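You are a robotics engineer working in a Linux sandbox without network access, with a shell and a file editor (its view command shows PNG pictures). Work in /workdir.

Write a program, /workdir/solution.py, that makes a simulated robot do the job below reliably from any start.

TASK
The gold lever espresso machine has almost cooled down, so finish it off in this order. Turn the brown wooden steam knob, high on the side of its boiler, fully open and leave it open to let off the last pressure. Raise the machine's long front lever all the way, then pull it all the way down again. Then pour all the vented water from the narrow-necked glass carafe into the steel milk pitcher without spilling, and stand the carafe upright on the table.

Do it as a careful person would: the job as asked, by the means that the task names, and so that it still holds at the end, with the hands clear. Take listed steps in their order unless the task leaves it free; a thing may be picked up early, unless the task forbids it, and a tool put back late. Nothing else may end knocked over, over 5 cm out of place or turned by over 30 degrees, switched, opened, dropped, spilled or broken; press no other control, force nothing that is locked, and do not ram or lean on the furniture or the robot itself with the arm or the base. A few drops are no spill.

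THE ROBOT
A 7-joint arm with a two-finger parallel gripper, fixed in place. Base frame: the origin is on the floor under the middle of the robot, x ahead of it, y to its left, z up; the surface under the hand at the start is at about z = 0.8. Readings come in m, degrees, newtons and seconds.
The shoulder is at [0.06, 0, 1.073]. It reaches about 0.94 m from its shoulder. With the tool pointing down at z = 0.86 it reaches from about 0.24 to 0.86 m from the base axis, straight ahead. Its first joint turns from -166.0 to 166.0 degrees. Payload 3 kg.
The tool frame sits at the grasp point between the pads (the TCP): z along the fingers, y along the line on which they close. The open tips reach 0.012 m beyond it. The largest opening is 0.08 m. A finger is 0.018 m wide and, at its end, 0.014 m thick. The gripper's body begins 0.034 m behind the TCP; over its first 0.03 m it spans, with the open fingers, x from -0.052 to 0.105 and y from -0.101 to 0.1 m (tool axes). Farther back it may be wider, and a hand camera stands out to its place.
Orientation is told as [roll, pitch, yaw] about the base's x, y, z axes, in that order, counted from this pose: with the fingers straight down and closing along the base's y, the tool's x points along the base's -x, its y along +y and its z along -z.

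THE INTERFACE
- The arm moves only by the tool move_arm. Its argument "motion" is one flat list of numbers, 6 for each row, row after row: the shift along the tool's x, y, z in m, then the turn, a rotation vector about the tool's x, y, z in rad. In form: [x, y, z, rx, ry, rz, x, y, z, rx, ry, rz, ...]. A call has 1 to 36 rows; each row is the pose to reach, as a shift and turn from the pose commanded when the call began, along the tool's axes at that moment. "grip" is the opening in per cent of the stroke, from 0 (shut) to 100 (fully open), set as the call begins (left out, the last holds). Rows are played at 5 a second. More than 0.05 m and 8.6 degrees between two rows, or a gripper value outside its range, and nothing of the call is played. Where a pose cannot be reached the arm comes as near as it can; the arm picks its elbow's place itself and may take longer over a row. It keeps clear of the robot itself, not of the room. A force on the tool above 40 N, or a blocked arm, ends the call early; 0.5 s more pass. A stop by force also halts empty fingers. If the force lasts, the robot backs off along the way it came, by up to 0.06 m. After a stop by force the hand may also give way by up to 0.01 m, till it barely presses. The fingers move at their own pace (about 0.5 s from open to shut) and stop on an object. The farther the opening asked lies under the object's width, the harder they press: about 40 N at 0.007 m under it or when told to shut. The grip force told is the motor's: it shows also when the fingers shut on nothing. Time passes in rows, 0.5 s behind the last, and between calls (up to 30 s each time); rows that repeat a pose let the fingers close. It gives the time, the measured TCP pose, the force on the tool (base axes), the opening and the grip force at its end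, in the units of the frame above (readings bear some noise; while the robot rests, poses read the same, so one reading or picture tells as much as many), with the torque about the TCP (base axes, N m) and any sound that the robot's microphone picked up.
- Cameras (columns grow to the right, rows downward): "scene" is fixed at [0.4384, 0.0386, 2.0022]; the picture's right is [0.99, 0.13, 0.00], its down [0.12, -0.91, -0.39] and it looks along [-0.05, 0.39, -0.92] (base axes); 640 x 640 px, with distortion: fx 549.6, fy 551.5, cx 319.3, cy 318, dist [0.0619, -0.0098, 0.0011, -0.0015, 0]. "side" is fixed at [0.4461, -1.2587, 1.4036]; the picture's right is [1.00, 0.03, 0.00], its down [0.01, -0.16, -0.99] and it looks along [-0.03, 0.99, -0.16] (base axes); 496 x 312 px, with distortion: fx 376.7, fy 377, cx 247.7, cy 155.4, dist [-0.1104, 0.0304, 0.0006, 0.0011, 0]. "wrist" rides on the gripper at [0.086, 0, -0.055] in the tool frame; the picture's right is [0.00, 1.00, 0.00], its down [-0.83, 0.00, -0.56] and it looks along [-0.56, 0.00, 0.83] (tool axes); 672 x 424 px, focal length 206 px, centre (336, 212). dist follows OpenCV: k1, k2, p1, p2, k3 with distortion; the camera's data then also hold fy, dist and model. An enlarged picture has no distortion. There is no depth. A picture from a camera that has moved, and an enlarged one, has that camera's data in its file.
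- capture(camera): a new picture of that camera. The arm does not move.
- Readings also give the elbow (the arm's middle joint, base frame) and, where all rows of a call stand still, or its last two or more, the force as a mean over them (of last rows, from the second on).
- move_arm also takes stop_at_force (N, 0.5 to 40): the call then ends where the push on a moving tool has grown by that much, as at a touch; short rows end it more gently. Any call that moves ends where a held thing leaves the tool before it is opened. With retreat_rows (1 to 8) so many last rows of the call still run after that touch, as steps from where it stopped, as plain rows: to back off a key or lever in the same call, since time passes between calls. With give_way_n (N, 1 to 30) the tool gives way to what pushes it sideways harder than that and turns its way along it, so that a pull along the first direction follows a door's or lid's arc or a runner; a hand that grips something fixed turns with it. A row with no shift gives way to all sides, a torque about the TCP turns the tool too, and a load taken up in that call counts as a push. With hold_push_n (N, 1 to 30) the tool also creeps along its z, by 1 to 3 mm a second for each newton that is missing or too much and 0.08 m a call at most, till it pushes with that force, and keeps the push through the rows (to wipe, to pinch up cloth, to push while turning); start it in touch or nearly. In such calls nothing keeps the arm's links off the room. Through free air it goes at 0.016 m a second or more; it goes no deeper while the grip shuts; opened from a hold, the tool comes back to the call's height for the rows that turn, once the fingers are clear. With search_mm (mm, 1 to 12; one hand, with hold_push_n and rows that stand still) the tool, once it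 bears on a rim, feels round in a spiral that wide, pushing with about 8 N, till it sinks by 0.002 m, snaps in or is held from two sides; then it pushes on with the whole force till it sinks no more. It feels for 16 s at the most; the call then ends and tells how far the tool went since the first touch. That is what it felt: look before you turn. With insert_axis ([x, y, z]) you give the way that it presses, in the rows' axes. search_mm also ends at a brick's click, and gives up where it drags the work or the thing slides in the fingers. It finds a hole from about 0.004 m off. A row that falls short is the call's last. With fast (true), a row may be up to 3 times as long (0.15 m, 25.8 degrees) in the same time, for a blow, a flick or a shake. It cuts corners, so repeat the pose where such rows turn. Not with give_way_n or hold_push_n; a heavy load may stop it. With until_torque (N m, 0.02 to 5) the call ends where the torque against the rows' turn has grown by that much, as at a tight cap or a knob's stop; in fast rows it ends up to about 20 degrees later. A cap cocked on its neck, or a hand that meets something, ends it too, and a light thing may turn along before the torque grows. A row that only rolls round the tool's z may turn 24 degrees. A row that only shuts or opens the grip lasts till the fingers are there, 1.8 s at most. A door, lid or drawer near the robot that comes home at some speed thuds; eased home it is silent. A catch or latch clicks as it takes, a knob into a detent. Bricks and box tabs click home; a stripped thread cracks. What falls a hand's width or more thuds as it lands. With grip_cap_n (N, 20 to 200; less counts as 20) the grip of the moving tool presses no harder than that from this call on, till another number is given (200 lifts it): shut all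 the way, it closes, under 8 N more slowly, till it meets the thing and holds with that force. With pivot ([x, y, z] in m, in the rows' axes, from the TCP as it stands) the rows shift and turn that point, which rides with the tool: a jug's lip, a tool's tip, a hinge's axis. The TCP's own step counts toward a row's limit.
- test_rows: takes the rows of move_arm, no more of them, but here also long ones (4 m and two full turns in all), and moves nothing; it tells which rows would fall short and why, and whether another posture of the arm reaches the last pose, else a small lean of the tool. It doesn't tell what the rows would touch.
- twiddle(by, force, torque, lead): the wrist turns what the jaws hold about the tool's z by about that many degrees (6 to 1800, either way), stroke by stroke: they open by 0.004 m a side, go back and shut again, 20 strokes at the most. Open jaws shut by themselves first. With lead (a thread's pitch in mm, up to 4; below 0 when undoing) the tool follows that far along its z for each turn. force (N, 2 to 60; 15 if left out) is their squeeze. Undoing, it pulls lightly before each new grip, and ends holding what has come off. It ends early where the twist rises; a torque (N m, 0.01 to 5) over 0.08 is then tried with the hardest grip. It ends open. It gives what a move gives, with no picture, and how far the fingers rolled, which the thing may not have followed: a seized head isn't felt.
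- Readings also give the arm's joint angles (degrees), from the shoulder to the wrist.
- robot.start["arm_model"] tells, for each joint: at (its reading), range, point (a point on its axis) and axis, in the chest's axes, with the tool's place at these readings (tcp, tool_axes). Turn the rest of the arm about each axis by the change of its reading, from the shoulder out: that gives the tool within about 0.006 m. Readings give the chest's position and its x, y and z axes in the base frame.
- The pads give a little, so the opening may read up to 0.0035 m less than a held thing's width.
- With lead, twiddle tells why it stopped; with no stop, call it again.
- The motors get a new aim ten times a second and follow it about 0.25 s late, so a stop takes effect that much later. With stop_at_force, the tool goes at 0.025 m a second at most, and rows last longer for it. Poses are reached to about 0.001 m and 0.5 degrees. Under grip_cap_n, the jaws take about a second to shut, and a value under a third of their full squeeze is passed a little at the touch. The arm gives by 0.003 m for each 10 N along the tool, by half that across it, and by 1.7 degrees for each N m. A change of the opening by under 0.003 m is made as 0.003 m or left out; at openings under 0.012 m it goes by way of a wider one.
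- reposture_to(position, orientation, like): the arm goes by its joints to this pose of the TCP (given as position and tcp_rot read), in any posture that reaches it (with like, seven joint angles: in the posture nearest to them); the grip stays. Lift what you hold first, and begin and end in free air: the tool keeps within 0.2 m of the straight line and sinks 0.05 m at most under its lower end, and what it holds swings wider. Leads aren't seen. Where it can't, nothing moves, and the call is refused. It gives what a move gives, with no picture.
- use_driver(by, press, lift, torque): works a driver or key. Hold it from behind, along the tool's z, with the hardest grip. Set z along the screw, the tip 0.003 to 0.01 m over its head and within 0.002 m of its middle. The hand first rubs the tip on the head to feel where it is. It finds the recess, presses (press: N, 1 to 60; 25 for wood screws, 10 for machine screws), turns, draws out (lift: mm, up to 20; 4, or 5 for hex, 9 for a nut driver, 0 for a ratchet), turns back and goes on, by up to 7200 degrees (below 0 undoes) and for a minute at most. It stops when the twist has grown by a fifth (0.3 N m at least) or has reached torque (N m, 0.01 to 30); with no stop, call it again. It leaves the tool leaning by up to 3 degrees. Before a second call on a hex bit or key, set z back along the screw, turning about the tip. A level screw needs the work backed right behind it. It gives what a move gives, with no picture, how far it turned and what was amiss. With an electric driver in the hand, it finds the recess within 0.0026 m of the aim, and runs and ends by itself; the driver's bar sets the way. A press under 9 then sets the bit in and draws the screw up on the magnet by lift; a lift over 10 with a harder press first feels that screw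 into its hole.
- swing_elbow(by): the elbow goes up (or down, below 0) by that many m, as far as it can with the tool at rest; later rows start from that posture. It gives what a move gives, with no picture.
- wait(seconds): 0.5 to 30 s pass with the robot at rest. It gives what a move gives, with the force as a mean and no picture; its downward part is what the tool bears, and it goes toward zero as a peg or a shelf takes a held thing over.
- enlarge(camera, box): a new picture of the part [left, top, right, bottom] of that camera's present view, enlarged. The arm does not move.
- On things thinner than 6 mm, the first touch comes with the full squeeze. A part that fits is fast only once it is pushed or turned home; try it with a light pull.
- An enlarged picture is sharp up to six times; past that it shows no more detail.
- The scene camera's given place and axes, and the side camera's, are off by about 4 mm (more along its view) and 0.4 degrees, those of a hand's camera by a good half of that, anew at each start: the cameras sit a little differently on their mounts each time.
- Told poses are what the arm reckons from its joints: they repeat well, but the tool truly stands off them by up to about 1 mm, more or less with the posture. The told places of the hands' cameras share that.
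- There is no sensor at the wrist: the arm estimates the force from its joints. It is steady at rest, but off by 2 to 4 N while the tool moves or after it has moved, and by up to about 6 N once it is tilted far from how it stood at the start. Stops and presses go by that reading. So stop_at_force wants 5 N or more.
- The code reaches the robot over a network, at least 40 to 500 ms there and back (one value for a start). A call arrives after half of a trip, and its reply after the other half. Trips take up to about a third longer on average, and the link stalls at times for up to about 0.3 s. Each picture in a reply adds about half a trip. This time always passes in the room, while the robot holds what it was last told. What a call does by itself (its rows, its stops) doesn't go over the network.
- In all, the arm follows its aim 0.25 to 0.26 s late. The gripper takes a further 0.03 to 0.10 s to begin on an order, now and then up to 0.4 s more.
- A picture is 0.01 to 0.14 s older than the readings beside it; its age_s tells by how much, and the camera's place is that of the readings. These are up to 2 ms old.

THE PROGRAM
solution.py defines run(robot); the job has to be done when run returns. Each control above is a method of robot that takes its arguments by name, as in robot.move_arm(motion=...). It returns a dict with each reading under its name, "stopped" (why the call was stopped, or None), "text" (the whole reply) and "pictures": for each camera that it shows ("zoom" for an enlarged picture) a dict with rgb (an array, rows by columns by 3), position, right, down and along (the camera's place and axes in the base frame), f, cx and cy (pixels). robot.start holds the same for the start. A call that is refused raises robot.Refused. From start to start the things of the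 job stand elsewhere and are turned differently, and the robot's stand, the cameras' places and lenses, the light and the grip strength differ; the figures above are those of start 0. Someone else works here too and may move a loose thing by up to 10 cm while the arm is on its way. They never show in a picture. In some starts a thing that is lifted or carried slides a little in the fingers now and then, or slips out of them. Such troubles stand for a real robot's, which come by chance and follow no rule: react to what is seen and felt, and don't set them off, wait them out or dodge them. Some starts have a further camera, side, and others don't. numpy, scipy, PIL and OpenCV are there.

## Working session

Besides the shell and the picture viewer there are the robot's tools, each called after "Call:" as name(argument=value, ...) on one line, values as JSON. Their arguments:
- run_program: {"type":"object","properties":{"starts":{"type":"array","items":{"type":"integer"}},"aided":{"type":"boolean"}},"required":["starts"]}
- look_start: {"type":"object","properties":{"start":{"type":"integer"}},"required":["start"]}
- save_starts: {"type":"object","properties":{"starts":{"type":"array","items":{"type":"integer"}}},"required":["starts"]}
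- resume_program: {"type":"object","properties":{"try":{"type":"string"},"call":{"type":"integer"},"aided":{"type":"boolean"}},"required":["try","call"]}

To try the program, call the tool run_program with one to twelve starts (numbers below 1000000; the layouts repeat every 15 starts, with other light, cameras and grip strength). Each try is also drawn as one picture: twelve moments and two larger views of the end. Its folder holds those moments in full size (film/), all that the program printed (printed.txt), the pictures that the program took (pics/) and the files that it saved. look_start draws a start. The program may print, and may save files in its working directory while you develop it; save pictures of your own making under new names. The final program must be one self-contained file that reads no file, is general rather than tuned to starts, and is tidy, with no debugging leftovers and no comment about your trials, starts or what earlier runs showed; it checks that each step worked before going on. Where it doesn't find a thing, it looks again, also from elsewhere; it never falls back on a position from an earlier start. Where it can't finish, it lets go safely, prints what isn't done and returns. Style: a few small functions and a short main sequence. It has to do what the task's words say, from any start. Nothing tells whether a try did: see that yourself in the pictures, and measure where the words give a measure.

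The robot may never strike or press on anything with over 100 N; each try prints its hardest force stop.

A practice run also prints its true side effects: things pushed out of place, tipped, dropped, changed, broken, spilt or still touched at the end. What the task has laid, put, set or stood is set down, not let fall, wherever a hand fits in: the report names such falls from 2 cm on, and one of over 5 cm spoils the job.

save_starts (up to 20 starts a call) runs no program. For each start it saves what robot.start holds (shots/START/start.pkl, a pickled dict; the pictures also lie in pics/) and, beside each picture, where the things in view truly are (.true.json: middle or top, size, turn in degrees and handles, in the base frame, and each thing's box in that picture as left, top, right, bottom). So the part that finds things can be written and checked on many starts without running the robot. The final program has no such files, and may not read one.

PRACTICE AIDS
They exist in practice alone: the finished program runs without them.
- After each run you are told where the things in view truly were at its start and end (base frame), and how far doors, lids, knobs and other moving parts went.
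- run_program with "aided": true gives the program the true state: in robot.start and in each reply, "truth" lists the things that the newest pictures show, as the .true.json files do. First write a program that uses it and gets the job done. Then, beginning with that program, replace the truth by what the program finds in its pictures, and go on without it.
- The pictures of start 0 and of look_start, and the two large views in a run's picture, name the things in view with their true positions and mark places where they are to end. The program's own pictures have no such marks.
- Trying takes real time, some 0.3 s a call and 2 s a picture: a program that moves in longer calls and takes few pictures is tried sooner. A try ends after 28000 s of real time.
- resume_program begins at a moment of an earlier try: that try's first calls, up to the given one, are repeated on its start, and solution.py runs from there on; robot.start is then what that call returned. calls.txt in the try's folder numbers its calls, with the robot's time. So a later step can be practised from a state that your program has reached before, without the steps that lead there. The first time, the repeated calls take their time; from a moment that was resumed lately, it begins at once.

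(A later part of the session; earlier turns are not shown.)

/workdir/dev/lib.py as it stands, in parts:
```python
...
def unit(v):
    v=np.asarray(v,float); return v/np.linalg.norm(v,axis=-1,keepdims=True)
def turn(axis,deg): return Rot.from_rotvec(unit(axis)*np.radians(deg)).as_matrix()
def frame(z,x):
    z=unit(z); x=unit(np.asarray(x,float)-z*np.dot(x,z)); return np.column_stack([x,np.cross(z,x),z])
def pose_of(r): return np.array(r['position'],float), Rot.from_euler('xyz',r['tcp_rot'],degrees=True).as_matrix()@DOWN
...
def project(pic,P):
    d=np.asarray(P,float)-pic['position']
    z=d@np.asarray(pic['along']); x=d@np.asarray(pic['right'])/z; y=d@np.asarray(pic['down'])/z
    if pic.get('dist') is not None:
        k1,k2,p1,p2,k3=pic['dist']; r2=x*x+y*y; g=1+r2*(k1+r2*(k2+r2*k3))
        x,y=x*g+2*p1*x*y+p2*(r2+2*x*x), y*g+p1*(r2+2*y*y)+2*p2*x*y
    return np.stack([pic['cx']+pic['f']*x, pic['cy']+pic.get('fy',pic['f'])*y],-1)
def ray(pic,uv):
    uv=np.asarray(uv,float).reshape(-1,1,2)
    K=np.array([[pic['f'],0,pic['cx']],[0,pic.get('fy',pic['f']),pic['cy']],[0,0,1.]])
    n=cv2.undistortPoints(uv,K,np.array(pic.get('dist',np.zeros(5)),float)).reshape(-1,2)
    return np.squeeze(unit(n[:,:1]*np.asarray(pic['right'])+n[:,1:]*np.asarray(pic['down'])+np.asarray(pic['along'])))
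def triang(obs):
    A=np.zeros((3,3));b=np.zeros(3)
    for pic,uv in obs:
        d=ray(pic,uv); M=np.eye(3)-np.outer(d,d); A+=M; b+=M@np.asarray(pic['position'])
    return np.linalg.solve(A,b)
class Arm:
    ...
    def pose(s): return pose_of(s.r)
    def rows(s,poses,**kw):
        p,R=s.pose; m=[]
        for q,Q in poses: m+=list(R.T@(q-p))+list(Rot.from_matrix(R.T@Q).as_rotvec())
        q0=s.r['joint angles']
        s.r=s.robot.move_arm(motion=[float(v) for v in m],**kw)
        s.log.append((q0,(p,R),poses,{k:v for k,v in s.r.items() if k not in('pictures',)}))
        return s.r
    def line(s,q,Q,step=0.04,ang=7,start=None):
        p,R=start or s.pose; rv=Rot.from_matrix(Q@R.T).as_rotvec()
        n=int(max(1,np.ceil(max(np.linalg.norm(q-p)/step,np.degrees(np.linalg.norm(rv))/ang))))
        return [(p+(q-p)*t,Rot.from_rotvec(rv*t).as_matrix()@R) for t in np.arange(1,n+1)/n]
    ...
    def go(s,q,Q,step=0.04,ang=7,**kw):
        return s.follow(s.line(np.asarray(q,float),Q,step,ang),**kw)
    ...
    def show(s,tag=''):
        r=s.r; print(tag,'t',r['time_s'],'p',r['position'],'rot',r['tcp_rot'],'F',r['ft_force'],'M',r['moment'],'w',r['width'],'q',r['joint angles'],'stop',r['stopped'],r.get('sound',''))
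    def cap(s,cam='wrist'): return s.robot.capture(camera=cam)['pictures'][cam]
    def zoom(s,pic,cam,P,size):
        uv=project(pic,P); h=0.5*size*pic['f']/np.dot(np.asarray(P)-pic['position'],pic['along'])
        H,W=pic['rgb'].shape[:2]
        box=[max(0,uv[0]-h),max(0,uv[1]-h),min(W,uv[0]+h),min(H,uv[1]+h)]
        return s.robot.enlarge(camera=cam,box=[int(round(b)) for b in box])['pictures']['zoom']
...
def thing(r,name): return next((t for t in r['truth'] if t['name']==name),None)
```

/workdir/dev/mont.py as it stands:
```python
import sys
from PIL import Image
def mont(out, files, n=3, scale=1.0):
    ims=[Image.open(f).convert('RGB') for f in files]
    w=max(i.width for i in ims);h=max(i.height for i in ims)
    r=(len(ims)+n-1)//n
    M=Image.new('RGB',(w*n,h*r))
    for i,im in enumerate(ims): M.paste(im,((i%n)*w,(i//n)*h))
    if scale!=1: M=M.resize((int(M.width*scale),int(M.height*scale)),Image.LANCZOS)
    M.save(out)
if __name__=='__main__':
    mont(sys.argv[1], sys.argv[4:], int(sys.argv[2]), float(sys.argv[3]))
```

View /workdir/dev/a.png

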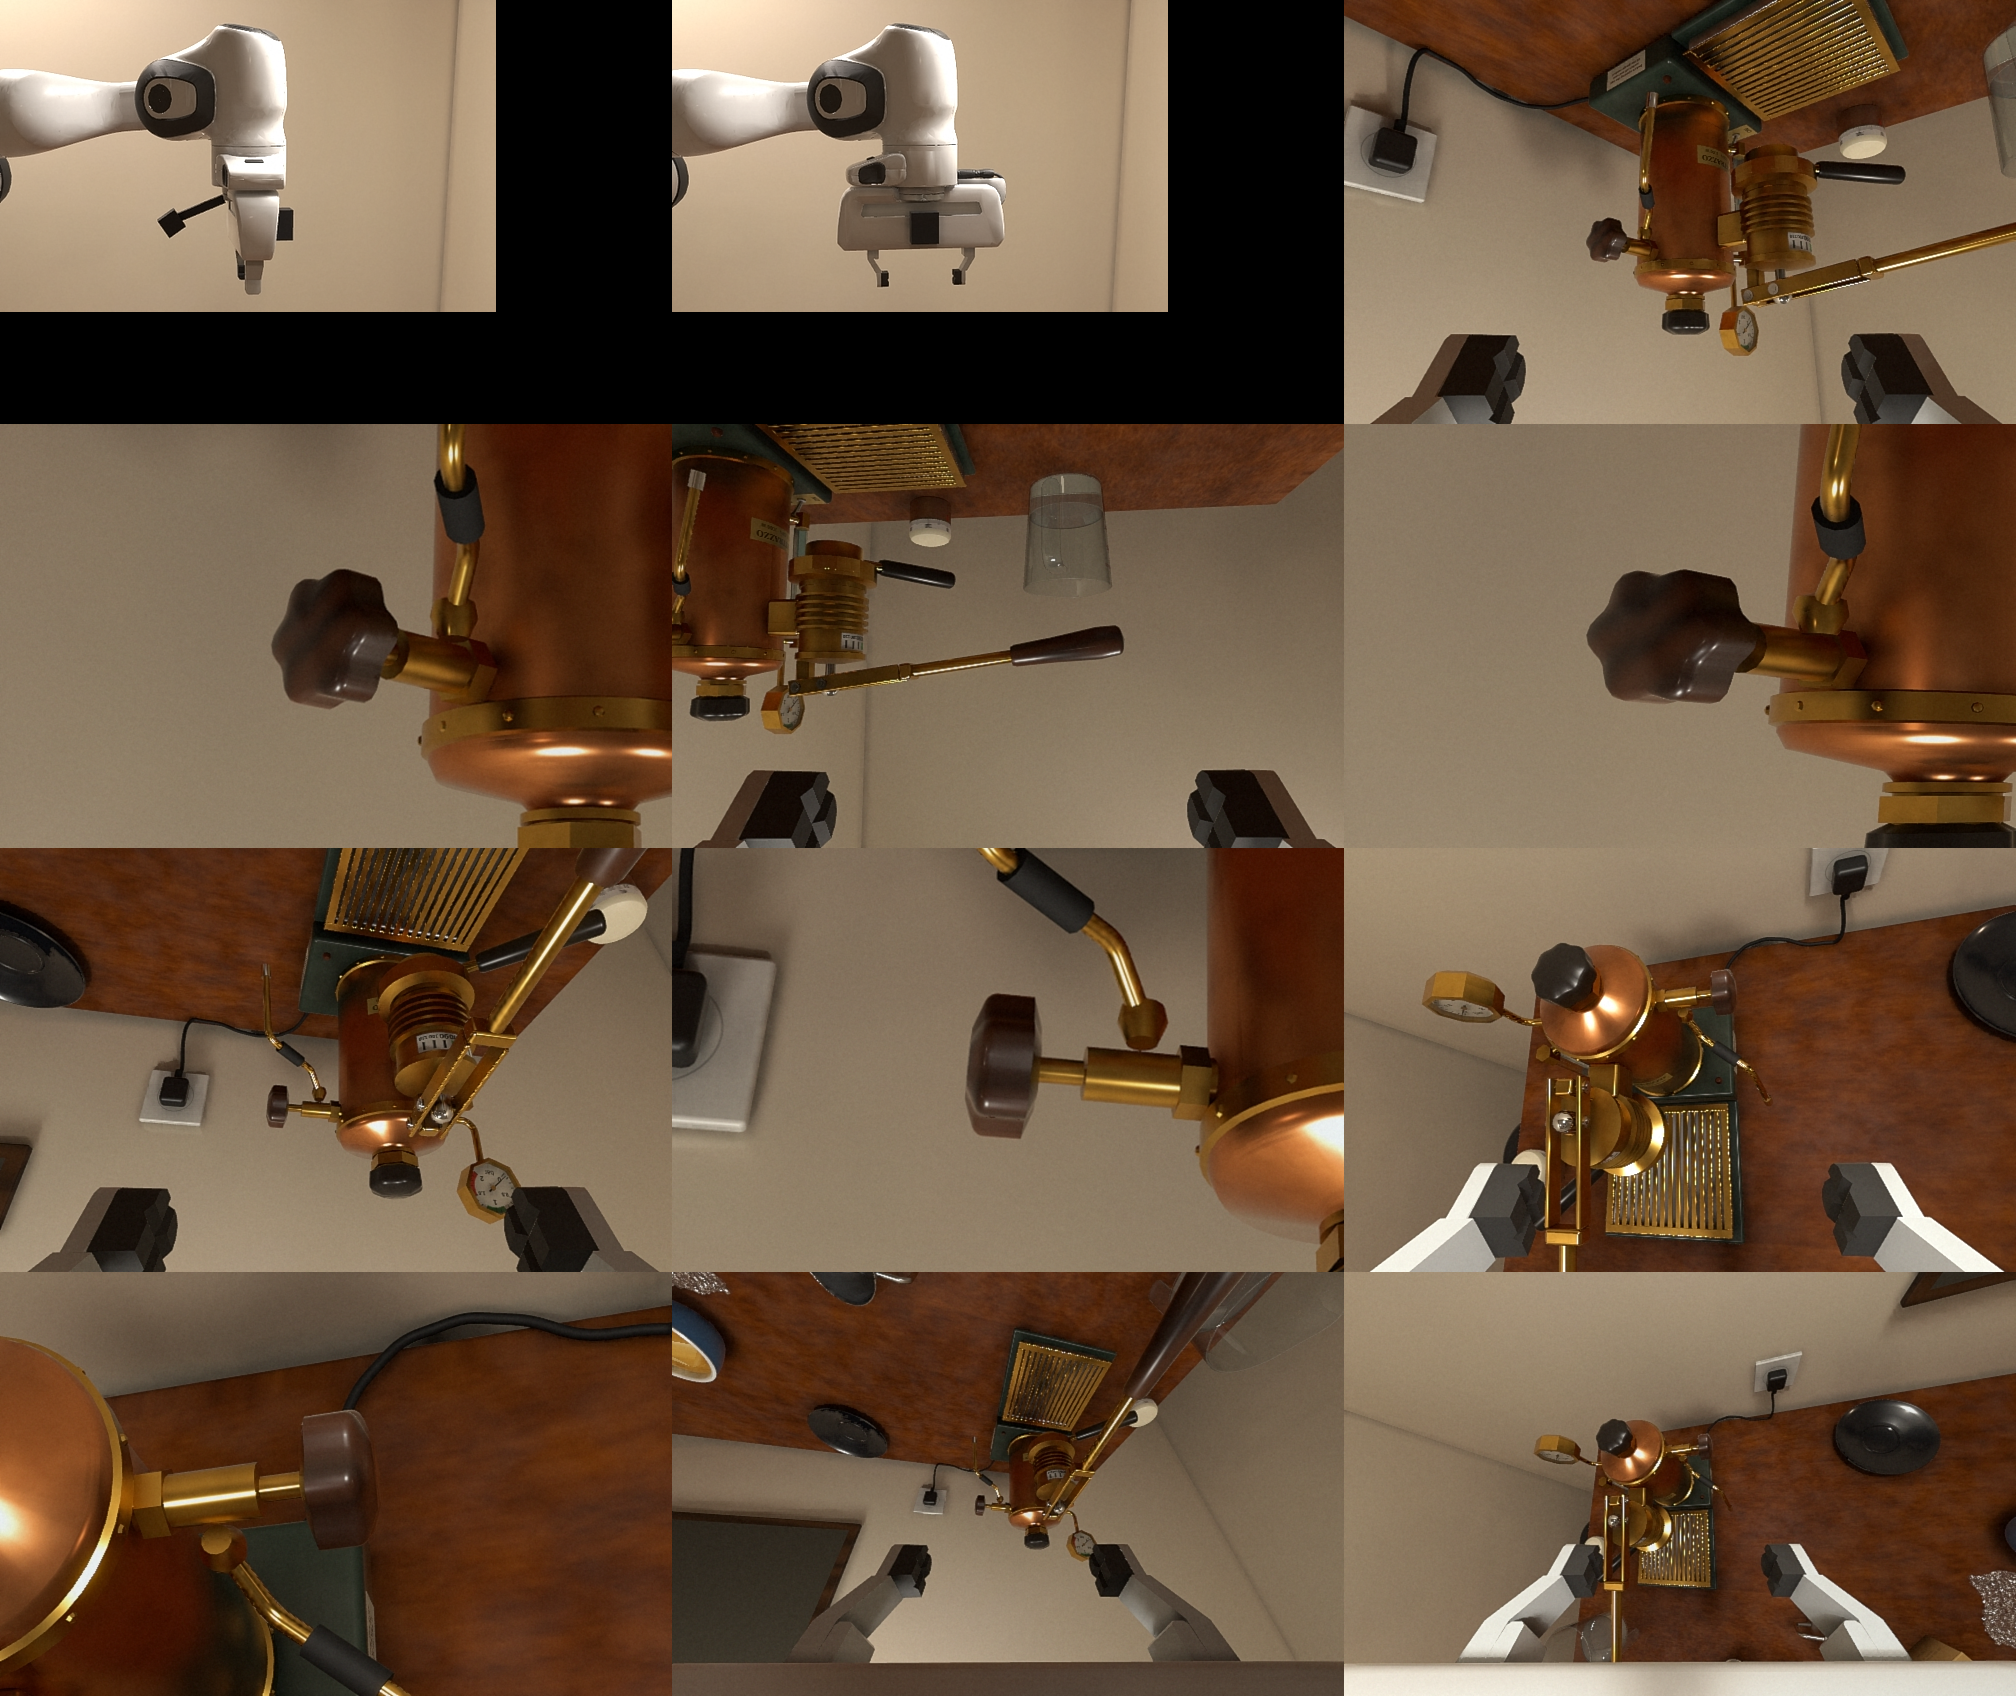

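```bash
cd /workdir; cat > dev/io_.py <<'E'
import json, numpy as np
from PIL import Image
def load(path):
    path=path.replace('.png','').replace('.json','')
    d=json.load(open(path+'.json'))
    for k in('position','right','down','along','dist'):
        if k in d: d[k]=np.array(d[k],float)
    d['rgb']=np.array(Image.open(path+'.png').convert('RGB')); return d
E
cat > dev/t1.py <<'E'
import sys; sys.path.insert(0,'dev')
from lib import *; from io_ import load
P=lambda n: load(f'runs/003_start6/pics/{n:03d}_zoom')
B=np.array([0.9,0.12,0.8])
def T(name,*o):
    obs=[(P(n),uv) for n,uv in o]; X=triang(obs); print(name,X-B,[np.round(project(p,X)-uv,1) for p,uv in obs])
T('wand tip',(10,(308,95)),(16,(25,48)),(21,(265,117)),(27,(424,254)))
T('wand bend',(10,(302,183)),(21,(270,190)),(27,(412,222)))
T('wand ball',(11,(452,196)),(22,(471,174)),(28,(222,273)))
T('sleeve',(11,(460,80)),(22,(372,42)),(28,(345,395)))
T('gauge',(10,(396,330)),(21,(490,342)),(27,(119,148)))
T('cap',(10,(341,325)),(21,(396,334)),(27,(219,126)))
T('knob',(11,(333,215)),(22,(332,218)),(28,(340,207)),(17,(318,213)))
T('pf end',(10,(558,174)),(16,(282,156)))
T('ball',(10,(440,298)),(16,(160,269)),(21,(441,262)),(27,(218,276)))
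T('fork',(10,(523,268)),(16,(233,248)),(21,(494,192)),(27,(218,389)))
def onplane(n,uv,k,v):
    p=P(n); d=ray(p,uv); return p['position']+d*(v-p['position'][k])/d[k]
for uv in ((451,217),(340,231),(340,221),(340,241),(435,204),(438,234),(124,264)): print(uv,onplane(16,uv,1,0.12)-B)
for uv in ((297,218),(364,218),(330,146),(330,290)): print('knob',uv,onplane(22,uv,0,0.9)-B)
for uv in ((268,257),(398,255),(405,383),(261,388)): print('grate',uv,onplane(27,uv,2,0.833)-B)
for uv in ((197,165),(309,165)): print('boiler',uv,onplane(27,uv,2,1.05)-B)
for uv in ((400,25),(50,215)): print('tableedge',onplane(28,(400,60),2,0.8)-B)
print('socket',triang([(P(10),(50,152)),(P(21),(174,245)),(P(27),(506,28))])-B)
for n,y in ((2,-0.25),(4,-0.25)):
    print(n)
    for uv in ((253,294),(253,262),(278,240),(293,240),(293,209),(157,222),(171,237),(186,222),(285,188),(213,188),(286,140),(213,145),(286,40),(245,25),(135,100),(180,57),(180,140),(166,245),(331,245),(333,180),(178,170),(178,155),(212,286),(203,286),(239,213),(267,244)):
        print('  ',uv,onplane(n,uv,1,y)-[0.45,-0.25,1.3])
E
python3 dev/t1.py
```

```text
wand tip [-0.0833 -0.148   0.1177] [array([-0.3, -0.8]), array([ 1.7, -0. ]), array([0.8, 1.4]), array([ 1., -0.])]
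wand bend [-0.0666 -0.1385  0.1929] [array([-2.5, -0.5]), array([-2.3,  0.5]), array([-3.9,  2.2])]
wand ball [-0.0103 -0.0798  0.2154] [array([-0.4, -1.4]), array([-0.4,  1.7]), array([-0.7,  1. ])]
sleeve [-0.048  -0.1154  0.1947] [array([0. , 0.7]), array([ 1.4, -0.6]), array([ 1.5, -0.3])]
gauge [-0.0082  0.0969  0.3048] [array([-1. ,  0.2]), array([1.4, 0.7]), array([1.2, 1. ])]
cap [0.0008 0.0002 0.3008] [array([ 0.4, -1.2]), array([-0.4,  1.4]), array([-0.2,  0.1])]
knob [ 0.0017 -0.1211  0.2284] [array([-4.7, -0.2]), array([-1.1,  0.4]), array([-0. , -1.4]), array([ 8.9, -0.5])]
pf end [-0.2175  0.117   0.142 ] [array([0., 0.]), array([0., 0.])]
ball [-0.1201 -0.0004  0.2821] [array([-0. ,  0.5]), array([ 0.5, -2. ]), array([0.7, 3.2]), array([1.4, 0.9])]
fork [-0.198   0.0035  0.264 ] [array([1.4, 2.4]), array([3.3, 1. ]), array([-2.1, -3.4]), array([ 1.6, -6.5])]
(451, 217) [-0.411   0.      0.2345]
(340, 231) [-0.3039  0.      0.247 ]
(340, 221) [-0.3039  0.      0.2371]
(340, 241) [-0.3039  0.      0.2568]
(435, 204) [-0.3962  0.      0.2217]
(438, 234) [-0.3984  0.      0.2508]
(124, 264) [-0.0803  0.      0.279 ]
knob (297, 218) [ 0.     -0.1314  0.2302]
knob (364, 218) [ 0.     -0.1111  0.2281]
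knob (330, 146) [ 0.     -0.1233  0.204 ]
knob (330, 290) [ 0.     -0.1196  0.2529]
grate (268, 257) [-0.0632  0.0888  0.033 ]
grate (398, 255) [-0.0694 -0.1076  0.033 ]
grate (405, 383) [-0.2288 -0.1086  0.033 ]
grate (261, 388) [-0.2445  0.0888  0.033 ]
boiler (197, 165) [-0.0055  0.059   0.25  ]
boiler (309, 165) [-0.0204 -0.0601  0.25  ]
tableedge [ 0.199  -0.1198  0.    ]
tableedge [ 0.199  -0.1198  0.    ]
socket [ 0.1789 -0.261   0.1326]
2
   (253, 294) [ 0.0062  0.     -0.0248]
   (253, 262) [0.0061 0.     0.0149]
   (278, 240) [0.0367 0.     0.0412]
   (293, 240) [0.0551 0.     0.0409]
   (293, 209) [0.0545 0.     0.0782]
   (157, 222) [-0.1089  0.      0.0649]
   (171, 237) [-0.0928  0.      0.0468]
   (186, 222) [-0.0745  0.      0.0644]
   (285, 188) [0.0445 0.     0.1031]
   (213, 188) [-0.0417  0.      0.104 ]
   (286, 140) [0.045  0.     0.1587]
   (213, 145) [-0.0412  0.      0.1533]
   (286, 40) [0.0436 0.     0.2691]
   (245, 25) [-0.0035  0.      0.2847]
   (135, 100) [-0.1299  0.      0.2035]
   (180, 57) [-0.0776  0.      0.2502]
   (180, 140) [-0.0796  0.      0.1591]
   (166, 245) [-0.099  -0.      0.0373]
   (331, 245) [0.1023 0.     0.034 ]
   (333, 180) [0.1026 0.     0.112 ]
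   (178, 170) [-0.0826  0.      0.1251]
   (178, 155) [-0.0823  0.      0.1422]
   (212, 286) [-0.0443  0.     -0.0137]
   (203, 286) [-0.0553  0.     -0.0135]
   (239, 213) [-0.0109  0.      0.0742]
   (267, 244) [0.0232 0.     0.0365]
4
   (253, 294) [ 0.0062  0.     -0.0248]
   (253, 262) [0.0061 0.     0.0149]
   (278, 240) [0.0367 0.     0.0412]
   (293, 240) [0.0551 0.     0.0409]
   (293, 209) [0.0545 0.     0.0782]
   (157, 222) [-0.1089  0.      0.0649]
   (171, 237) [-0.0928  0.      0.0468]
   (186, 222) [-0.0745  0.      0.0644]
   (285, 188) [0.0445 0.     0.1031]
   (213, 188) [-0.0417  0.      0.104 ]
   (286, 140) [0.045  0.     0.1587]
   (213, 145) [-0.0412  0.      0.1533]
   (286, 40) [0.0436 0.     0.2691]
   (245, 25) [-0.0035  0.      0.2847]
   (135, 100) [-0.1299  0.      0.2035]
   (180, 57) [-0.0776  0.      0.2502]
   (180, 140) [-0.0796  0.      0.1591]
   (166, 245) [-0.099  -0.      0.0373]
   (331, 245) [0.1023 0.     0.034 ]
   (333, 180) [0.1026 0.     0.112 ]
   (178, 170) [-0.0826  0.      0.1251]
   (178, 155) [-0.0823  0.      0.1422]
   (212, 286) [-0.0443  0.     -0.0137]
   (203, 286) [-0.0553  0.     -0.0135]
   (239, 213) [-0.0109  0.      0.0742]
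   (267, 244) [0.0232 0.     0.0365]
```

```bash
cd /workdir; cat > dev/e2.py <<'E'
def run(robot):
    a=Arm(robot)
    side=robot.start['pictures']['side']
    C=np.array(thing(robot.start,'glass carafe')['centre']); M=np.array(thing(robot.start,'milk pitcher')['centre'])
    a.zoom(side,'side',C,0.17); a.zoom(side,'side',M,0.15)
    S=side['position']
    p=np.array([S[0],-0.6,1.25])
    d=unit(p-S)
    for yaw,g in ((0,100),(-90,100),(-90,0)):
        zt=unit(np.cross([1,0,0],d)); zt*=-np.sign(zt[2])
        R=turn(-zt,yaw)@frame(zt,[-1,0,0])
        a.go(p,R,grip=g); a.go(p,R); a.show()
        a.zoom(side,'side',p-zt*0.06,0.17)
        a.zoom(side,'side',p-zt*0.015,0.07)
    a.go(p,R,grip=100)
    w=a.cap()
    robot.enlarge(camera='wrist',box=[200,250,472,400])
    pickle.dump(a.log,open('log.pkl','wb'))
E
cat dev/lib.py dev/e2.py > solution.py
```

```text
(no output)
```

Call:
run_program(starts=[6], aided=true)

```text
start 6: the program ran to its end; ended at 12 s after 17 calls; force stops 0; side effects: none; picture: runs/004_start6/film.png
truly, at the start (base frame, m): steam knob middle [0.9, 0.0, 1.028], turned to 0.0 degrees (shut 0.0, open 120.0); brew lever middle [0.597, 0.12, 1.048], turned to -0.0 degrees (shut 0.0, open 62.0); glass carafe middle [0.362, -0.36, 0.871], turned 26.0 degrees; milk pitcher middle [0.601, -0.176, 0.847], turned -93.0 degrees; wooden table top [0.649, -0.5, 0.8], turned -90.0 degrees
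truly, at the end (base frame, m): steam knob middle [0.9, 0.0, 1.028], turned to 0.0 degrees (shut 0.0, open 120.0); brew lever middle [0.597, 0.12, 1.048], turned to -0.0 degrees (shut 0.0, open 62.0); glass carafe middle [0.362, -0.36, 0.871], turned 26.0 degrees; milk pitcher middle [0.601, -0.176, 0.847], turned -93.0 degrees; wooden table top [0.649, -0.5, 0.8], turned -90.0 degrees
truly, parts that move: steam knob turns from 0 (shut) to 120 (open) degrees: 0 at the start, 0 to 0 on the way, 0 at the end; brew lever turns from 0 (shut) to 62 (open) degrees: -0 at the start, -0 to -0 on the way, -0 at the end
 t 4.2 p [0.332, -0.5993, 1.2503] rot [-18.9, 0.0, 0.3] F [1.4, -0.1, -1.2] M [-0.12, 0.16, -0.12] w 0.0799 q [-28.1, 9.4, -39.0, 88.1, -1.8, 67.2, -65.7] stop None 
 t 8.6 p [0.3318, -0.6001, 1.249] rot [0.0, -18.6, -90.1] F [-1.1, 0.6, -1.6] M [-0.29, -0.17, -0.11] w 0.0799 q [-22.6, 10.8, -45.7, 87.6, 0.5, 67.7, 23.3] stop None 
 t 11.0 p [0.3315, -0.6001, 1.25] rot [0.4, -19.0, -90.3] F [0.6, 0.4, -0.6] M [-0.27, 0.1, -0.14] w 0.0 q [-22.4, 10.3, -45.8, 88.2, 0.2, 66.9, 23.6] stop None
```

```bash
cd /workdir; cat > dev/t2.py <<'E'
import sys,glob; sys.path.insert(0,'dev')
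from lib import *; from io_ import load
from PIL import Image
fs=sorted(glob.glob('runs/004_start6/pics/*zoom.png')); print(fs)
def rect(pic,O,ex,ey,x0,x1,y0,y1,res,grid=0.01):
    xs=np.arange(x0,x1,res); ys=np.arange(y0,y1,res)
    P=O+xs[None,:,None]*ex+ys[:,None,None]*ey
    uv=project(pic,P).astype(np.float32)
    im=cv2.remap(pic['rgb'],uv[...,0],uv[...,1],cv2.INTER_CUBIC)
    ov=im.copy()
    for g in np.arange(np.ceil(x0/grid),x1/grid):
        c=int(round((g*grid-x0)/res)); cv2.line(ov,(c,0),(c,len(ys)),(0,255,255) if g%5 else (255,0,0),1)
    for g in np.arange(np.ceil(y0/grid),y1/grid):
        c=int(round((g*grid-y0)/res)); cv2.line(ov,(0,c),(len(xs),c),(0,255,255) if g%5 else (255,0,0),1)
    return cv2.addWeighted(im,0.7,ov,0.3,0)
S=np.array([0.3315,-1.319,1.4957]); p=np.array([S[0],-0.6,1.25]); d=unit(p-S); zt=unit(np.cross([1,0,0],d)); zt*=-np.sign(zt[2])
ims=[rect(load(fs[i]),p,np.array([1.,0,0]),zt,-0.12,0.12,-0.14,0.03,0.0003) for i in (2,4)]
ims2=[rect(load(fs[i]),p,np.array([1.,0,0]),zt,-0.06,0.06,-0.05,0.035,0.00015) for i in (5,7)]
h=min(ims[0].shape[0],ims2[0].shape[0])
Image.fromarray(np.vstack([np.hstack([i[:h,:800] for i in ims]),np.hstack([i[:h,:800] for i in ims2])])).save('dev/a.png')
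E
python3 dev/t2.py; cd runs/004_start6/pics; python3 ../../../dev/mont.py /workdir/dev/b.png 3 1 001_zoom.png 002_zoom.png $(ls *zoom.png | tail -1)
```

```text
['runs/004_start6/pics/001_zoom.png', 'runs/004_start6/pics/002_zoom.png', 'runs/004_start6/pics/005_zoom.png', 'runs/004_start6/pics/006_zoom.png', 'runs/004_start6/pics/010_zoom.png', 'runs/004_start6/pics/011_zoom.png', 'runs/004_start6/pics/014_zoom.png', 'runs/004_start6/pics/015_zoom.png', 'runs/004_start6/pics/018_zoom.png']
```

View /workdir/dev/a.png

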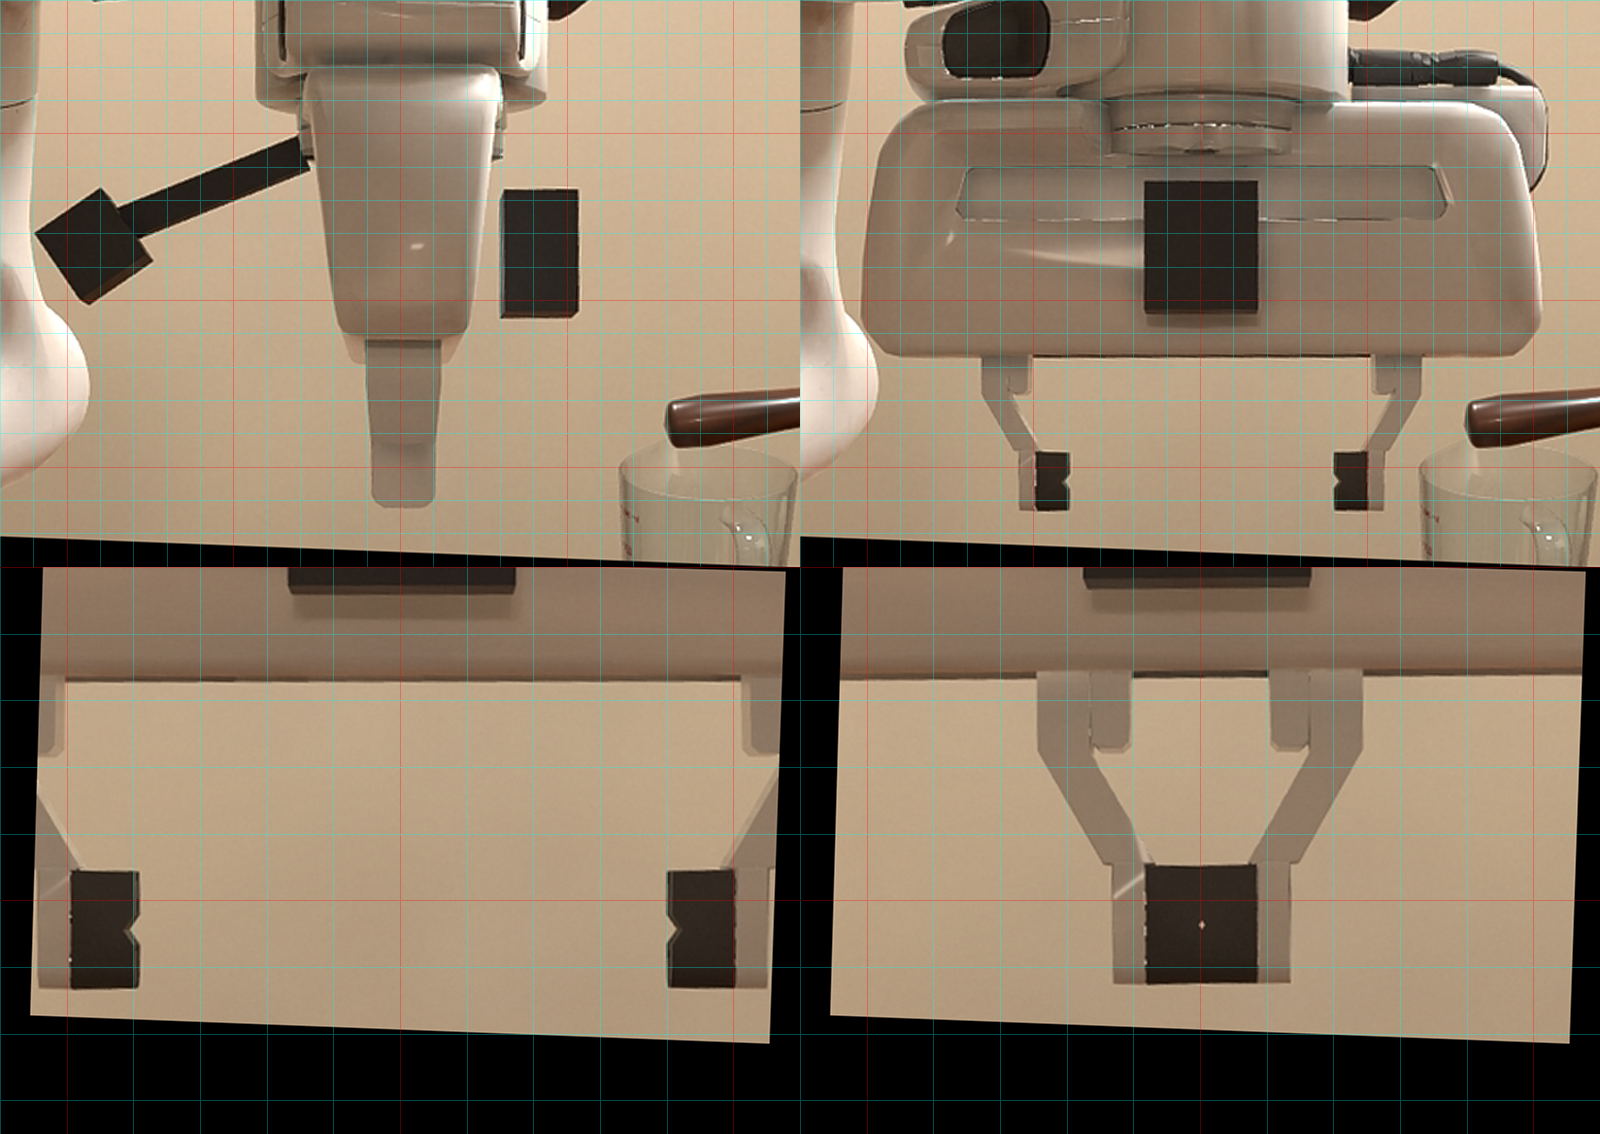

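View /workdir/dev/b.png

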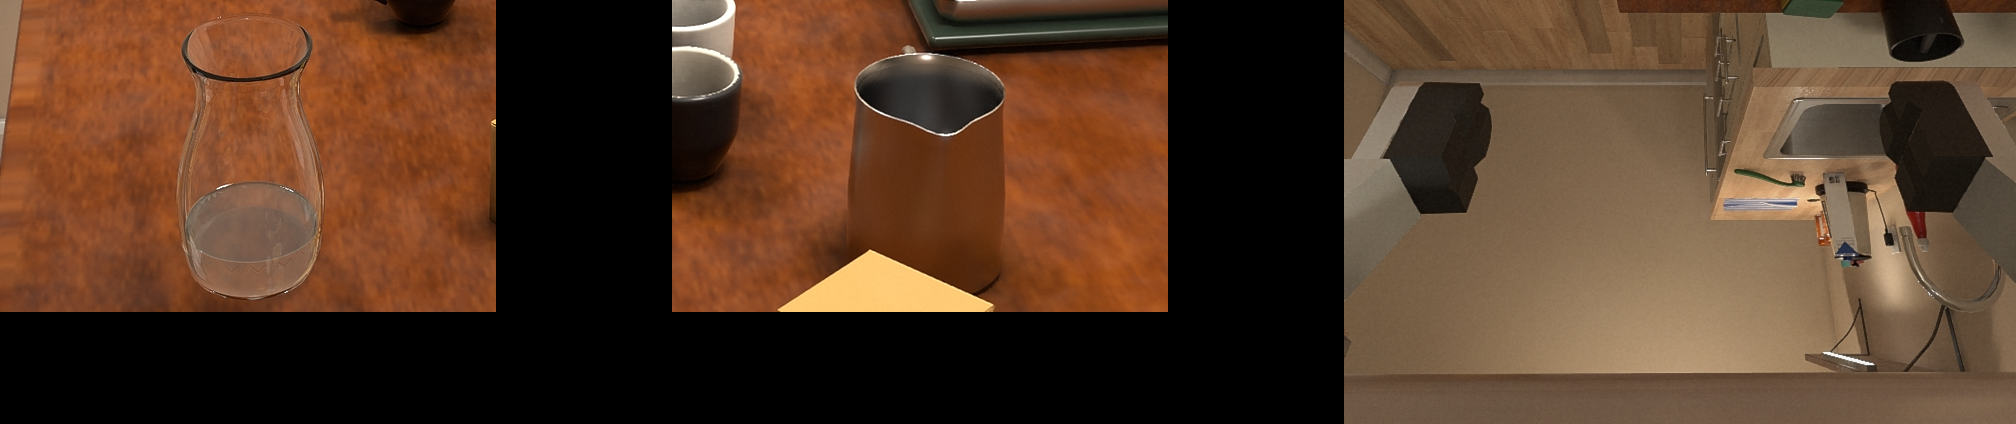

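```bash
cd /workdir; cat > dev/kin.py <<'E'
from lib import *
class Kin:
    def __init__(s,start):
        m=start['arm_model']; s.at=np.radians(m['at']); s.lo,s.hi=np.radians(m['range']).T
        C=np.array(start['chest axes']).T; o=np.array(start['chest position'])
        s.pt=np.array(m['point'])@C.T+o; s.ax=unit(np.array(m['axis'])@C.T); s.tcp=C@m['tcp']+o; s.R=C@np.array(m['tool_axes']).T
        s.K=np.array([np.cross(np.eye(3),a) for a in s.ax])
    def fk(s,q):
        q=np.atleast_2d(q); n=len(q); R=np.tile(np.eye(3),(n,1,1)); t=np.zeros((n,3)); P=[];A=[]
        for j in range(7):
            P.append(R@s.pt[j]+t); A.append(R@s.ax[j]); d=(q[:,j]-s.at[j])[:,None,None]
            R=R@(np.eye(3)+np.sin(d)*s.K[j]+(1-np.cos(d))*(s.K[j]@s.K[j])); t=P[-1]-R@s.pt[j]
        return R@s.tcp+t,R@s.R,np.stack(P,1),np.stack(A,1)
    def ik(s,q,p,R,it=30,lam=0.03):
        q=np.atleast_2d(q).copy()
        for _ in range(it):
            t,Q,P,A=s.fk(q)
            e=np.concatenate([p-t,0.3*Rot.from_matrix(R@Q.transpose(0,2,1)).as_rotvec()],1)
            J=np.concatenate([np.cross(A,t[:,None]-P),0.3*A],2)
            dq=(J@np.linalg.solve(J.transpose(0,2,1)@J+lam**2*np.eye(6),e[...,None]))[...,0]
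            dq/=np.maximum(1,np.abs(dq).max(1,keepdims=True)/0.3)
            q=np.clip(q+dq,s.lo,s.hi)
        return q,np.linalg.norm(e,axis=1)
E
cat > dev/t3.py <<'E'
import sys; sys.path.insert(0,'dev')
from kin import *
st=pickle.load(open('shots/6/start.pkl','rb')); k=Kin(st)
print(np.linalg.norm(np.diff(k.pt,axis=0),axis=1), np.linalg.norm(k.tcp-k.pt[-1]))
for run in('003','004'):
  for q0,(p,R),poses,r in pickle.load(open(f'runs/{run}_start6/log.pkl','rb')):
    q=np.radians(q0)
    for pp,RR in poses: q,e=k.ik(q,pp,RR,10)
    t,Q,_,_=k.fk(np.radians(r['joint angles']))
    pm,Rm=pose_of(r)
    print(np.round(np.degrees(q[0]),1),r['joint angles'],t[0]-pm,np.degrees(Rot.from_matrix(Q[0]@Rm.T).magnitude()), pm-pp, np.degrees(Rot.from_matrix(Rm@RR.T).as_rotvec()))
E
python3 dev/t3.py
cat > dev/t4.py <<'E'
import sys; sys.path.insert(0,'dev')
from kin import *
def box(x0,x1,y0,y1,z0,z1,h=0.002):
    g=np.stack(np.meshgrid(*[np.linspace(a,b,int(np.ceil((b-a)/h))+1) for a,b in((x0,x1),(y0,y1),(z0,z1))],indexing='ij'),-1)
    m=np.ones(g.shape[:3],bool); m[1:-1,1:-1,1:-1]=False; return g[m]
def hand(w):
    P=[]
    for s in(-1,1):
        f=[box(-.009,.009,w/2,w/2+.015,-.005,.012),box(-.0105,.0105,w/2+.011,w/2+.026,-.034,-.023)]
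        for t in np.linspace(0,1,8): f.append(box(-.01,.01,w/2+.007+.011*t,w/2+.015+.011*t,-.005-.018*t,-.006-.018*t+0.002))
        P.append(np.vstack(f)*[1,s,1])
    b=box(-1*.02,.02,-.101,.101,-.11,-.034,0.003); b[:,0]*=1+0.5*(-b[:,2]-.034)/.076; P.append(b)
    P.append(box(-.052,-.03,-.016,.016,-.082,-.045)); P.append(box(.075,.108,-.016,.016,-.083,-.05,.004))
    return np.vstack(P)
def seg(P,a,b):
    a=np.array(a);b=np.array(b); t=np.clip((P-a)@(b-a)/((b-a)@(b-a)),0,1); return np.linalg.norm(P-a-t[:,None]*(b-a),axis=1)
WAND=[((-.010,-.080,.215),(-.026,-.096,.199),.004),((-.026,-.096,.199),(-.067,-.138,.191),.004),((-.04,-.108,.196),(-.056,-.124,.193),.007),((-.067,-.138,.191),(-.083,-.148,.118),.004)]
REST=[((0,0,.04),(0,0,.25),.06),((0,-.05,.228),(0,-.098,.228),.01),((-.12,0,.15),(-.12,0,.25),.043),((-.09,0,.278),(-.41,0,.235),.016)]
K=np.array([0,-.121,.228])
def tool(th,be):
    th,be=np.radians([th,be]); z=np.array([np.cos(be)*np.cos(th),np.sin(be),-np.cos(be)*np.sin(th)]); y=np.array([np.sin(th),0,np.cos(th)]); x=np.cross(y,z)
    if x[1]>0: x,y=-x,-y
    return np.column_stack([x,y,z])
if __name__=='__main__':
  st=pickle.load(open('shots/4/start.pkl','rb')); k=Kin(st)
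  for w,off in((0.054,0.0035),(0.054,0.007)):
    H=hand(w); print('w',w,'off',off); print('th\\be',*[f'{b:9d}' for b in range(0,66,8)])
    for th in range(60,-35,-8):
        row=[]
        for be in range(0,66,8):
            R=tool(th,be); p=K-R[:,2]*off; P=H@R.T+p
            c=min((seg(P,a,b)-r).min() for a,b,r in WAND+REST)
            o=[]
            for rel in((0.908,0.092),(0.908,-0.008)):
                T=p-K+[0.06+rel[0],rel[1],1.028]-R[:,2]*0.2073   # joint-7 origin
                d=T-[0.06,0,1.073]; ax=d@R[:,2]; o.append(0.7194-np.hypot(ax,np.sqrt(d@d-ax*ax)-0.088))
            row.append(f'{c*1000:3.0f}/{o[0]*1000:3.0f}/{o[1]*1000:3.0f}')
        print(f'{th:4d}',*row)
E
python3 dev/t4.py
```

```text
[0.     0.316  0.0825 0.3927 0.     0.1385] 0.10000000000000009
[-15.7 -15.6 -13.9 101.3  -3.7  93.9 -29.4] [-15.5, -15.5, -14.2, 101.2, -3.8, 94.1, -29.4] [-0.0003 -0.0005 -0.0002] 0.08391988695253516 [-0.0003 -0.0005 -0.0006] [ 0.1     0.2    -0.0002]
[-25.4 -15.2  -5.9 101.3  -1.6  93.8  58.7] [-25.3, -15.5, -6.0, 101.8, -1.7, 93.2, 58.9] [-0.0003 -0.0006 -0.0007] 0.14552073589022554 [0.0003 0.0005 0.0002] [-0.4   -0.3    0.001]
[ -3.5 -20.    2.5  90.    0.9 110.   -0.9] [-3.3, -19.8, 2.2, 89.5, 1.0, 110.4, -1.0] [ 0.0002  0.     -0.    ] 0.012478604697529636 [-0.0002 -0.0003  0.0015] [0.1999 0.1002 0.0998]
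[-27.7   9.6 -39.7  87.9  -1.5  67.4 -65.6] [-28.2, 9.6, -39.1, 87.9, -1.7, 67.5, -65.5] [ 0.0004  0.0005 -0.0005] 0.11819365003446156 [-0.001  -0.0004 -0.0003] [ 0.0667  0.0999 -0.2001]
[-28.2   9.6 -39.1  87.9  -1.7  67.4 -65.5] [-28.1, 9.4, -39.0, 88.1, -1.8, 67.2, -65.7] [ 0.0002  0.     -0.0004] 0.04356386132369982 [0.0005 0.0007 0.0003] [-0.0334 -0.0001  0.3   ]
[-21.7  10.6 -46.5  87.9   0.3  67.3  23.3] [-22.3, 10.4, -45.8, 88.0, -0.1, 67.2, 23.8] [ 0.0002  0.0005 -0.0002] 0.09048348973553651 [-0.0002 -0.0005  0.0004] [-0.2334  0.0006 -0.3   ]
[-22.4  10.5 -45.8  87.9   0.1  67.3  23.4] [-22.6, 10.8, -45.7, 87.6, 0.5, 67.7, 23.3] [ 0.0003 -0.0001 -0.0001] 0.07649766549297268 [ 0.0003 -0.0001 -0.001 ] [ 0.2666 -0.0002 -0.1   ]
[-22.4  10.5 -45.7  87.9   0.1  67.3  23.4] [-22.5, 10.5, -45.7, 87.8, 0.1, 67.4, 23.0] [-0.0003 -0.0003 -0.0003] 0.051635987411010255 [0.0001 0.     0.0008] [-0.0338  0.0945  0.3676]
[-22.4  10.5 -45.7  87.9   0.1  67.3  23.4] [-22.4, 10.3, -45.8, 88.2, 0.2, 66.9, 23.6] [-0.0005 -0.0005 -0.0002] 0.046774337469415214 [ 0.     -0.0001  0.    ] [-0.1344 -0.378  -0.1702]
[-22.4  10.5 -45.8  87.9   0.1  67.3  23.4] [-22.4, 10.6, -45.8, 87.9, 0.0, 67.4, 23.6] [-0.0004 -0.0002  0.    ] 0.03682230663695893 [ 0.0001 -0.0001 -0.0011] [ 0.0667  0.1892 -0.1646]
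w 0.054 off 0.0035
th\be         0         8        16        24        32        40        48        56        64
  60   3/-18/-13   2/-16/-14   2/-17/-18   2/-19/-23   3/-24/-30   3/-30/-39   4/-39/-50   4/-49/-63   4/-61/-77
  52   3/  2/  7   3/  4/  6   3/  3/  2   2/ -0/ -3   2/ -6/-12   2/-14/-22   2/-24/-35   3/-36/-50   3/-51/-67
  44   2/ 18/ 23   3/ 19/ 22   3/ 18/ 18   3/ 14/ 12   3/  9/  4   3/  0/ -8   2/-11/-22   2/-25/-39   2/-42/-58
  36  -3/ 29/ 34  -2/ 29/ 33  -2/ 28/ 30  -3/ 25/ 24  -3/ 19/ 16  -2/ 11/  4  -0/ -1/-11   1/-16/-29   4/-35/-50
  28  -7/ 34/ 38  -7/ 34/ 38  -7/ 33/ 36  -4/ 31/ 32  -3/ 27/ 25  -3/ 19/ 13  -4/  7/ -2  -3/ -9/-21  -0/-29/-44
  20  -7/ 33/ 37  -7/ 33/ 38  -6/ 34/ 39  -6/ 34/ 36  -5/ 31/ 30  -3/ 24/ 19  -4/ 12/  4  -1/ -4/-16   5/-24/-39
  12  -6/ 28/ 30  -6/ 26/ 34  -5/ 30/ 38  -6/ 34/ 38  -4/ 33/ 33  -3/ 27/ 23   1/ 15/  7   9/ -1/-13  16/-22/-36
   4  -6/ 21/ 18  -6/ 16/ 30  -7/ 27/ 37  -6/ 33/ 39  -3/ 33/ 34  -1/ 28/ 24   9/ 17/  9  16/  0/-11  19/-21/-35
  -4  -3/ 25/ 27  -5/ 23/ 32  -7/ 29/ 38  -6/ 34/ 38  -3/ 33/ 34   4/ 27/ 23  10/ 16/  8  12/ -0/-12  13/-21/-36
 -12  -3/ 32/ 36  -5/ 31/ 37  -6/ 33/ 39  -6/ 34/ 37  -3/ 32/ 31  -0/ 25/ 20   1/ 13/  5   2/ -3/-15   5/-23/-38
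 -20  -3/ 34/ 39  -5/ 34/ 39  -6/ 34/ 37  -6/ 32/ 34  -6/ 28/ 26  -6/ 21/ 15  -4/  9/ -0  -3/ -7/-20   4/-27/-42
 -28  -4/ 31/ 36  -5/ 31/ 35  -6/ 30/ 32  -6/ 27/ 27  -6/ 22/ 19  -6/ 13/  7  -5/  1/ -8  -3/-14/-27   5/-33/-48
w 0.054 off 0.007
th\be         0         8        16        24        32        40        48        56        64
  60   3/-17/-12   3/-15/-13   4/-15/-16   4/-18/-22   5/-22/-29   6/-29/-39   6/-38/-50   6/-48/-63   6/-61/-77
  52   3/  4/  9   3/  5/  8   3/  5/  4   3/  1/ -2   3/ -4/-10   3/-12/-21   4/-23/-34   4/-35/-49   5/-50/-67
  44   3/ 20/ 25   3/ 21/ 24   3/ 20/ 21   3/ 17/ 14   3/ 11/  6   3/  2/ -6   3/-10/-21   3/-24/-38   3/-41/-57
  36  -1/ 31/ 36  -0/ 32/ 35   1/ 31/ 32   1/ 28/ 27   1/ 22/ 18   1/ 13/  6   3/  1/ -9   5/-15/-28   5/-34/-49
  28  -7/ 37/ 42  -6/ 37/ 41  -5/ 36/ 39  -4/ 34/ 35  -4/ 30/ 27  -4/ 21/ 15  -3/  9/ -1   0/ -8/-20   3/-28/-43
  20  -7/ 36/ 41  -7/ 36/ 41  -6/ 37/ 42  -4/ 37/ 39  -3/ 34/ 33  -3/ 27/ 21  -4/ 14/  5  -0/ -2/-15   6/-23/-38
  12  -6/ 31/ 34  -7/ 29/ 37  -6/ 34/ 41  -6/ 37/ 41  -4/ 36/ 36  -3/ 30/ 25   1/ 18/  9   9/  1/-11  17/-20/-35
   4  -6/ 25/ 21  -7/ 19/ 33  -6/ 31/ 40  -6/ 37/ 42  -3/ 37/ 37  -0/ 31/ 27  10/ 19/ 11  17/  2/-10  20/-19/-34
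  -4  -5/ 29/ 31  -6/ 27/ 36  -7/ 33/ 41  -6/ 37/ 41  -3/ 36/ 36   5/ 30/ 26  11/ 18/ 10  12/  1/-11  14/-20/-35
 -12  -3/ 35/ 39  -6/ 35/ 41  -6/ 36/ 42  -6/ 37/ 40  -3/ 35/ 34   0/ 28/ 23   2/ 16/  7   2/ -1/-13   6/-22/-37
 -20  -3/ 37/ 42  -5/ 37/ 42  -6/ 37/ 40  -5/ 35/ 37  -6/ 31/ 29  -6/ 23/ 17  -4/ 11/  1  -3/ -6/-18   5/-26/-41
 -28  -4/ 33/ 38  -5/ 34/ 38  -6/ 33/ 35  -5/ 30/ 29  -7/ 24/ 21  -6/ 16/  9  -3/  3/ -7  -3/-13/-26   6/-32/-47
```

```bash
cd /workdir; cat > dev/e3.py <<'E'
def mframe(r):
    k=thing(r,'steam knob'); ey=-unit(k['axis']); M=np.column_stack([np.cross(ey,[0,0,1]),ey,[0,0,1]])
    return np.array(k['centre'])+0.12*ey-[0,0,0.228],M
def tool(th,be):
    th,be=np.radians([th,be]); z=np.array([np.cos(be)*np.cos(th),np.sin(be),-np.cos(be)*np.sin(th)]); y=np.array([np.sin(th),0,np.cos(th)]); x=np.cross(y,z)
    if x[1]>0: x,y=-x,-y
    return np.column_stack([x,y,z])
def run(robot):
    a=Arm(robot)
    B,M=mframe(robot.start); K=B+M@[0,-0.121,0.228]
    R=M@tool(42,0); z=R[:,2]; up=R[:,1]*np.sign(R[2,1])
    a.go(K-0.15*z,R,grip=0); a.show()
    a.go(K-0.05*z,R); a.show()
    w=a.cap(); a.zoom(w,'wrist',K,0.08)
    for i in range(5):
        a.go(K-0.044*z+0.009*up,R); a.show('ready')
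        r=a.go(K-0.028*z+0.009*up,R,step=0.002,stop_at_force=6); a.show('touch'); print('  depth',(K-a.pose[0])@z)
        p=a.pose[0]
        a.rows([(p,R)]*3,hold_push_n=12); a.show('push'); print('  depth',(K-a.pose[0])@z)
        p=a.pose[0]
        r=a.go(p-0.018*up,R,step=0.002,hold_push_n=12); a.show('roll'); print('  depth',(K-a.pose[0])@z, (a.pose[0]-K)@up,R.T@r['ft_force'],thing(r,'steam knob')['now'])
        if i==0: print(r['text'])
        a.go(K-0.05*z-0.009*up,R); a.go(K-0.05*z,R); 
        r=robot.enlarge(camera='wrist',box=[280,200,392,300]); print('now',thing(r,'steam knob')['now'])
    a.go(K-0.15*z,R); a.cap()
E
cat dev/lib.py dev/e3.py > solution.py
```

```text
(no output)
```

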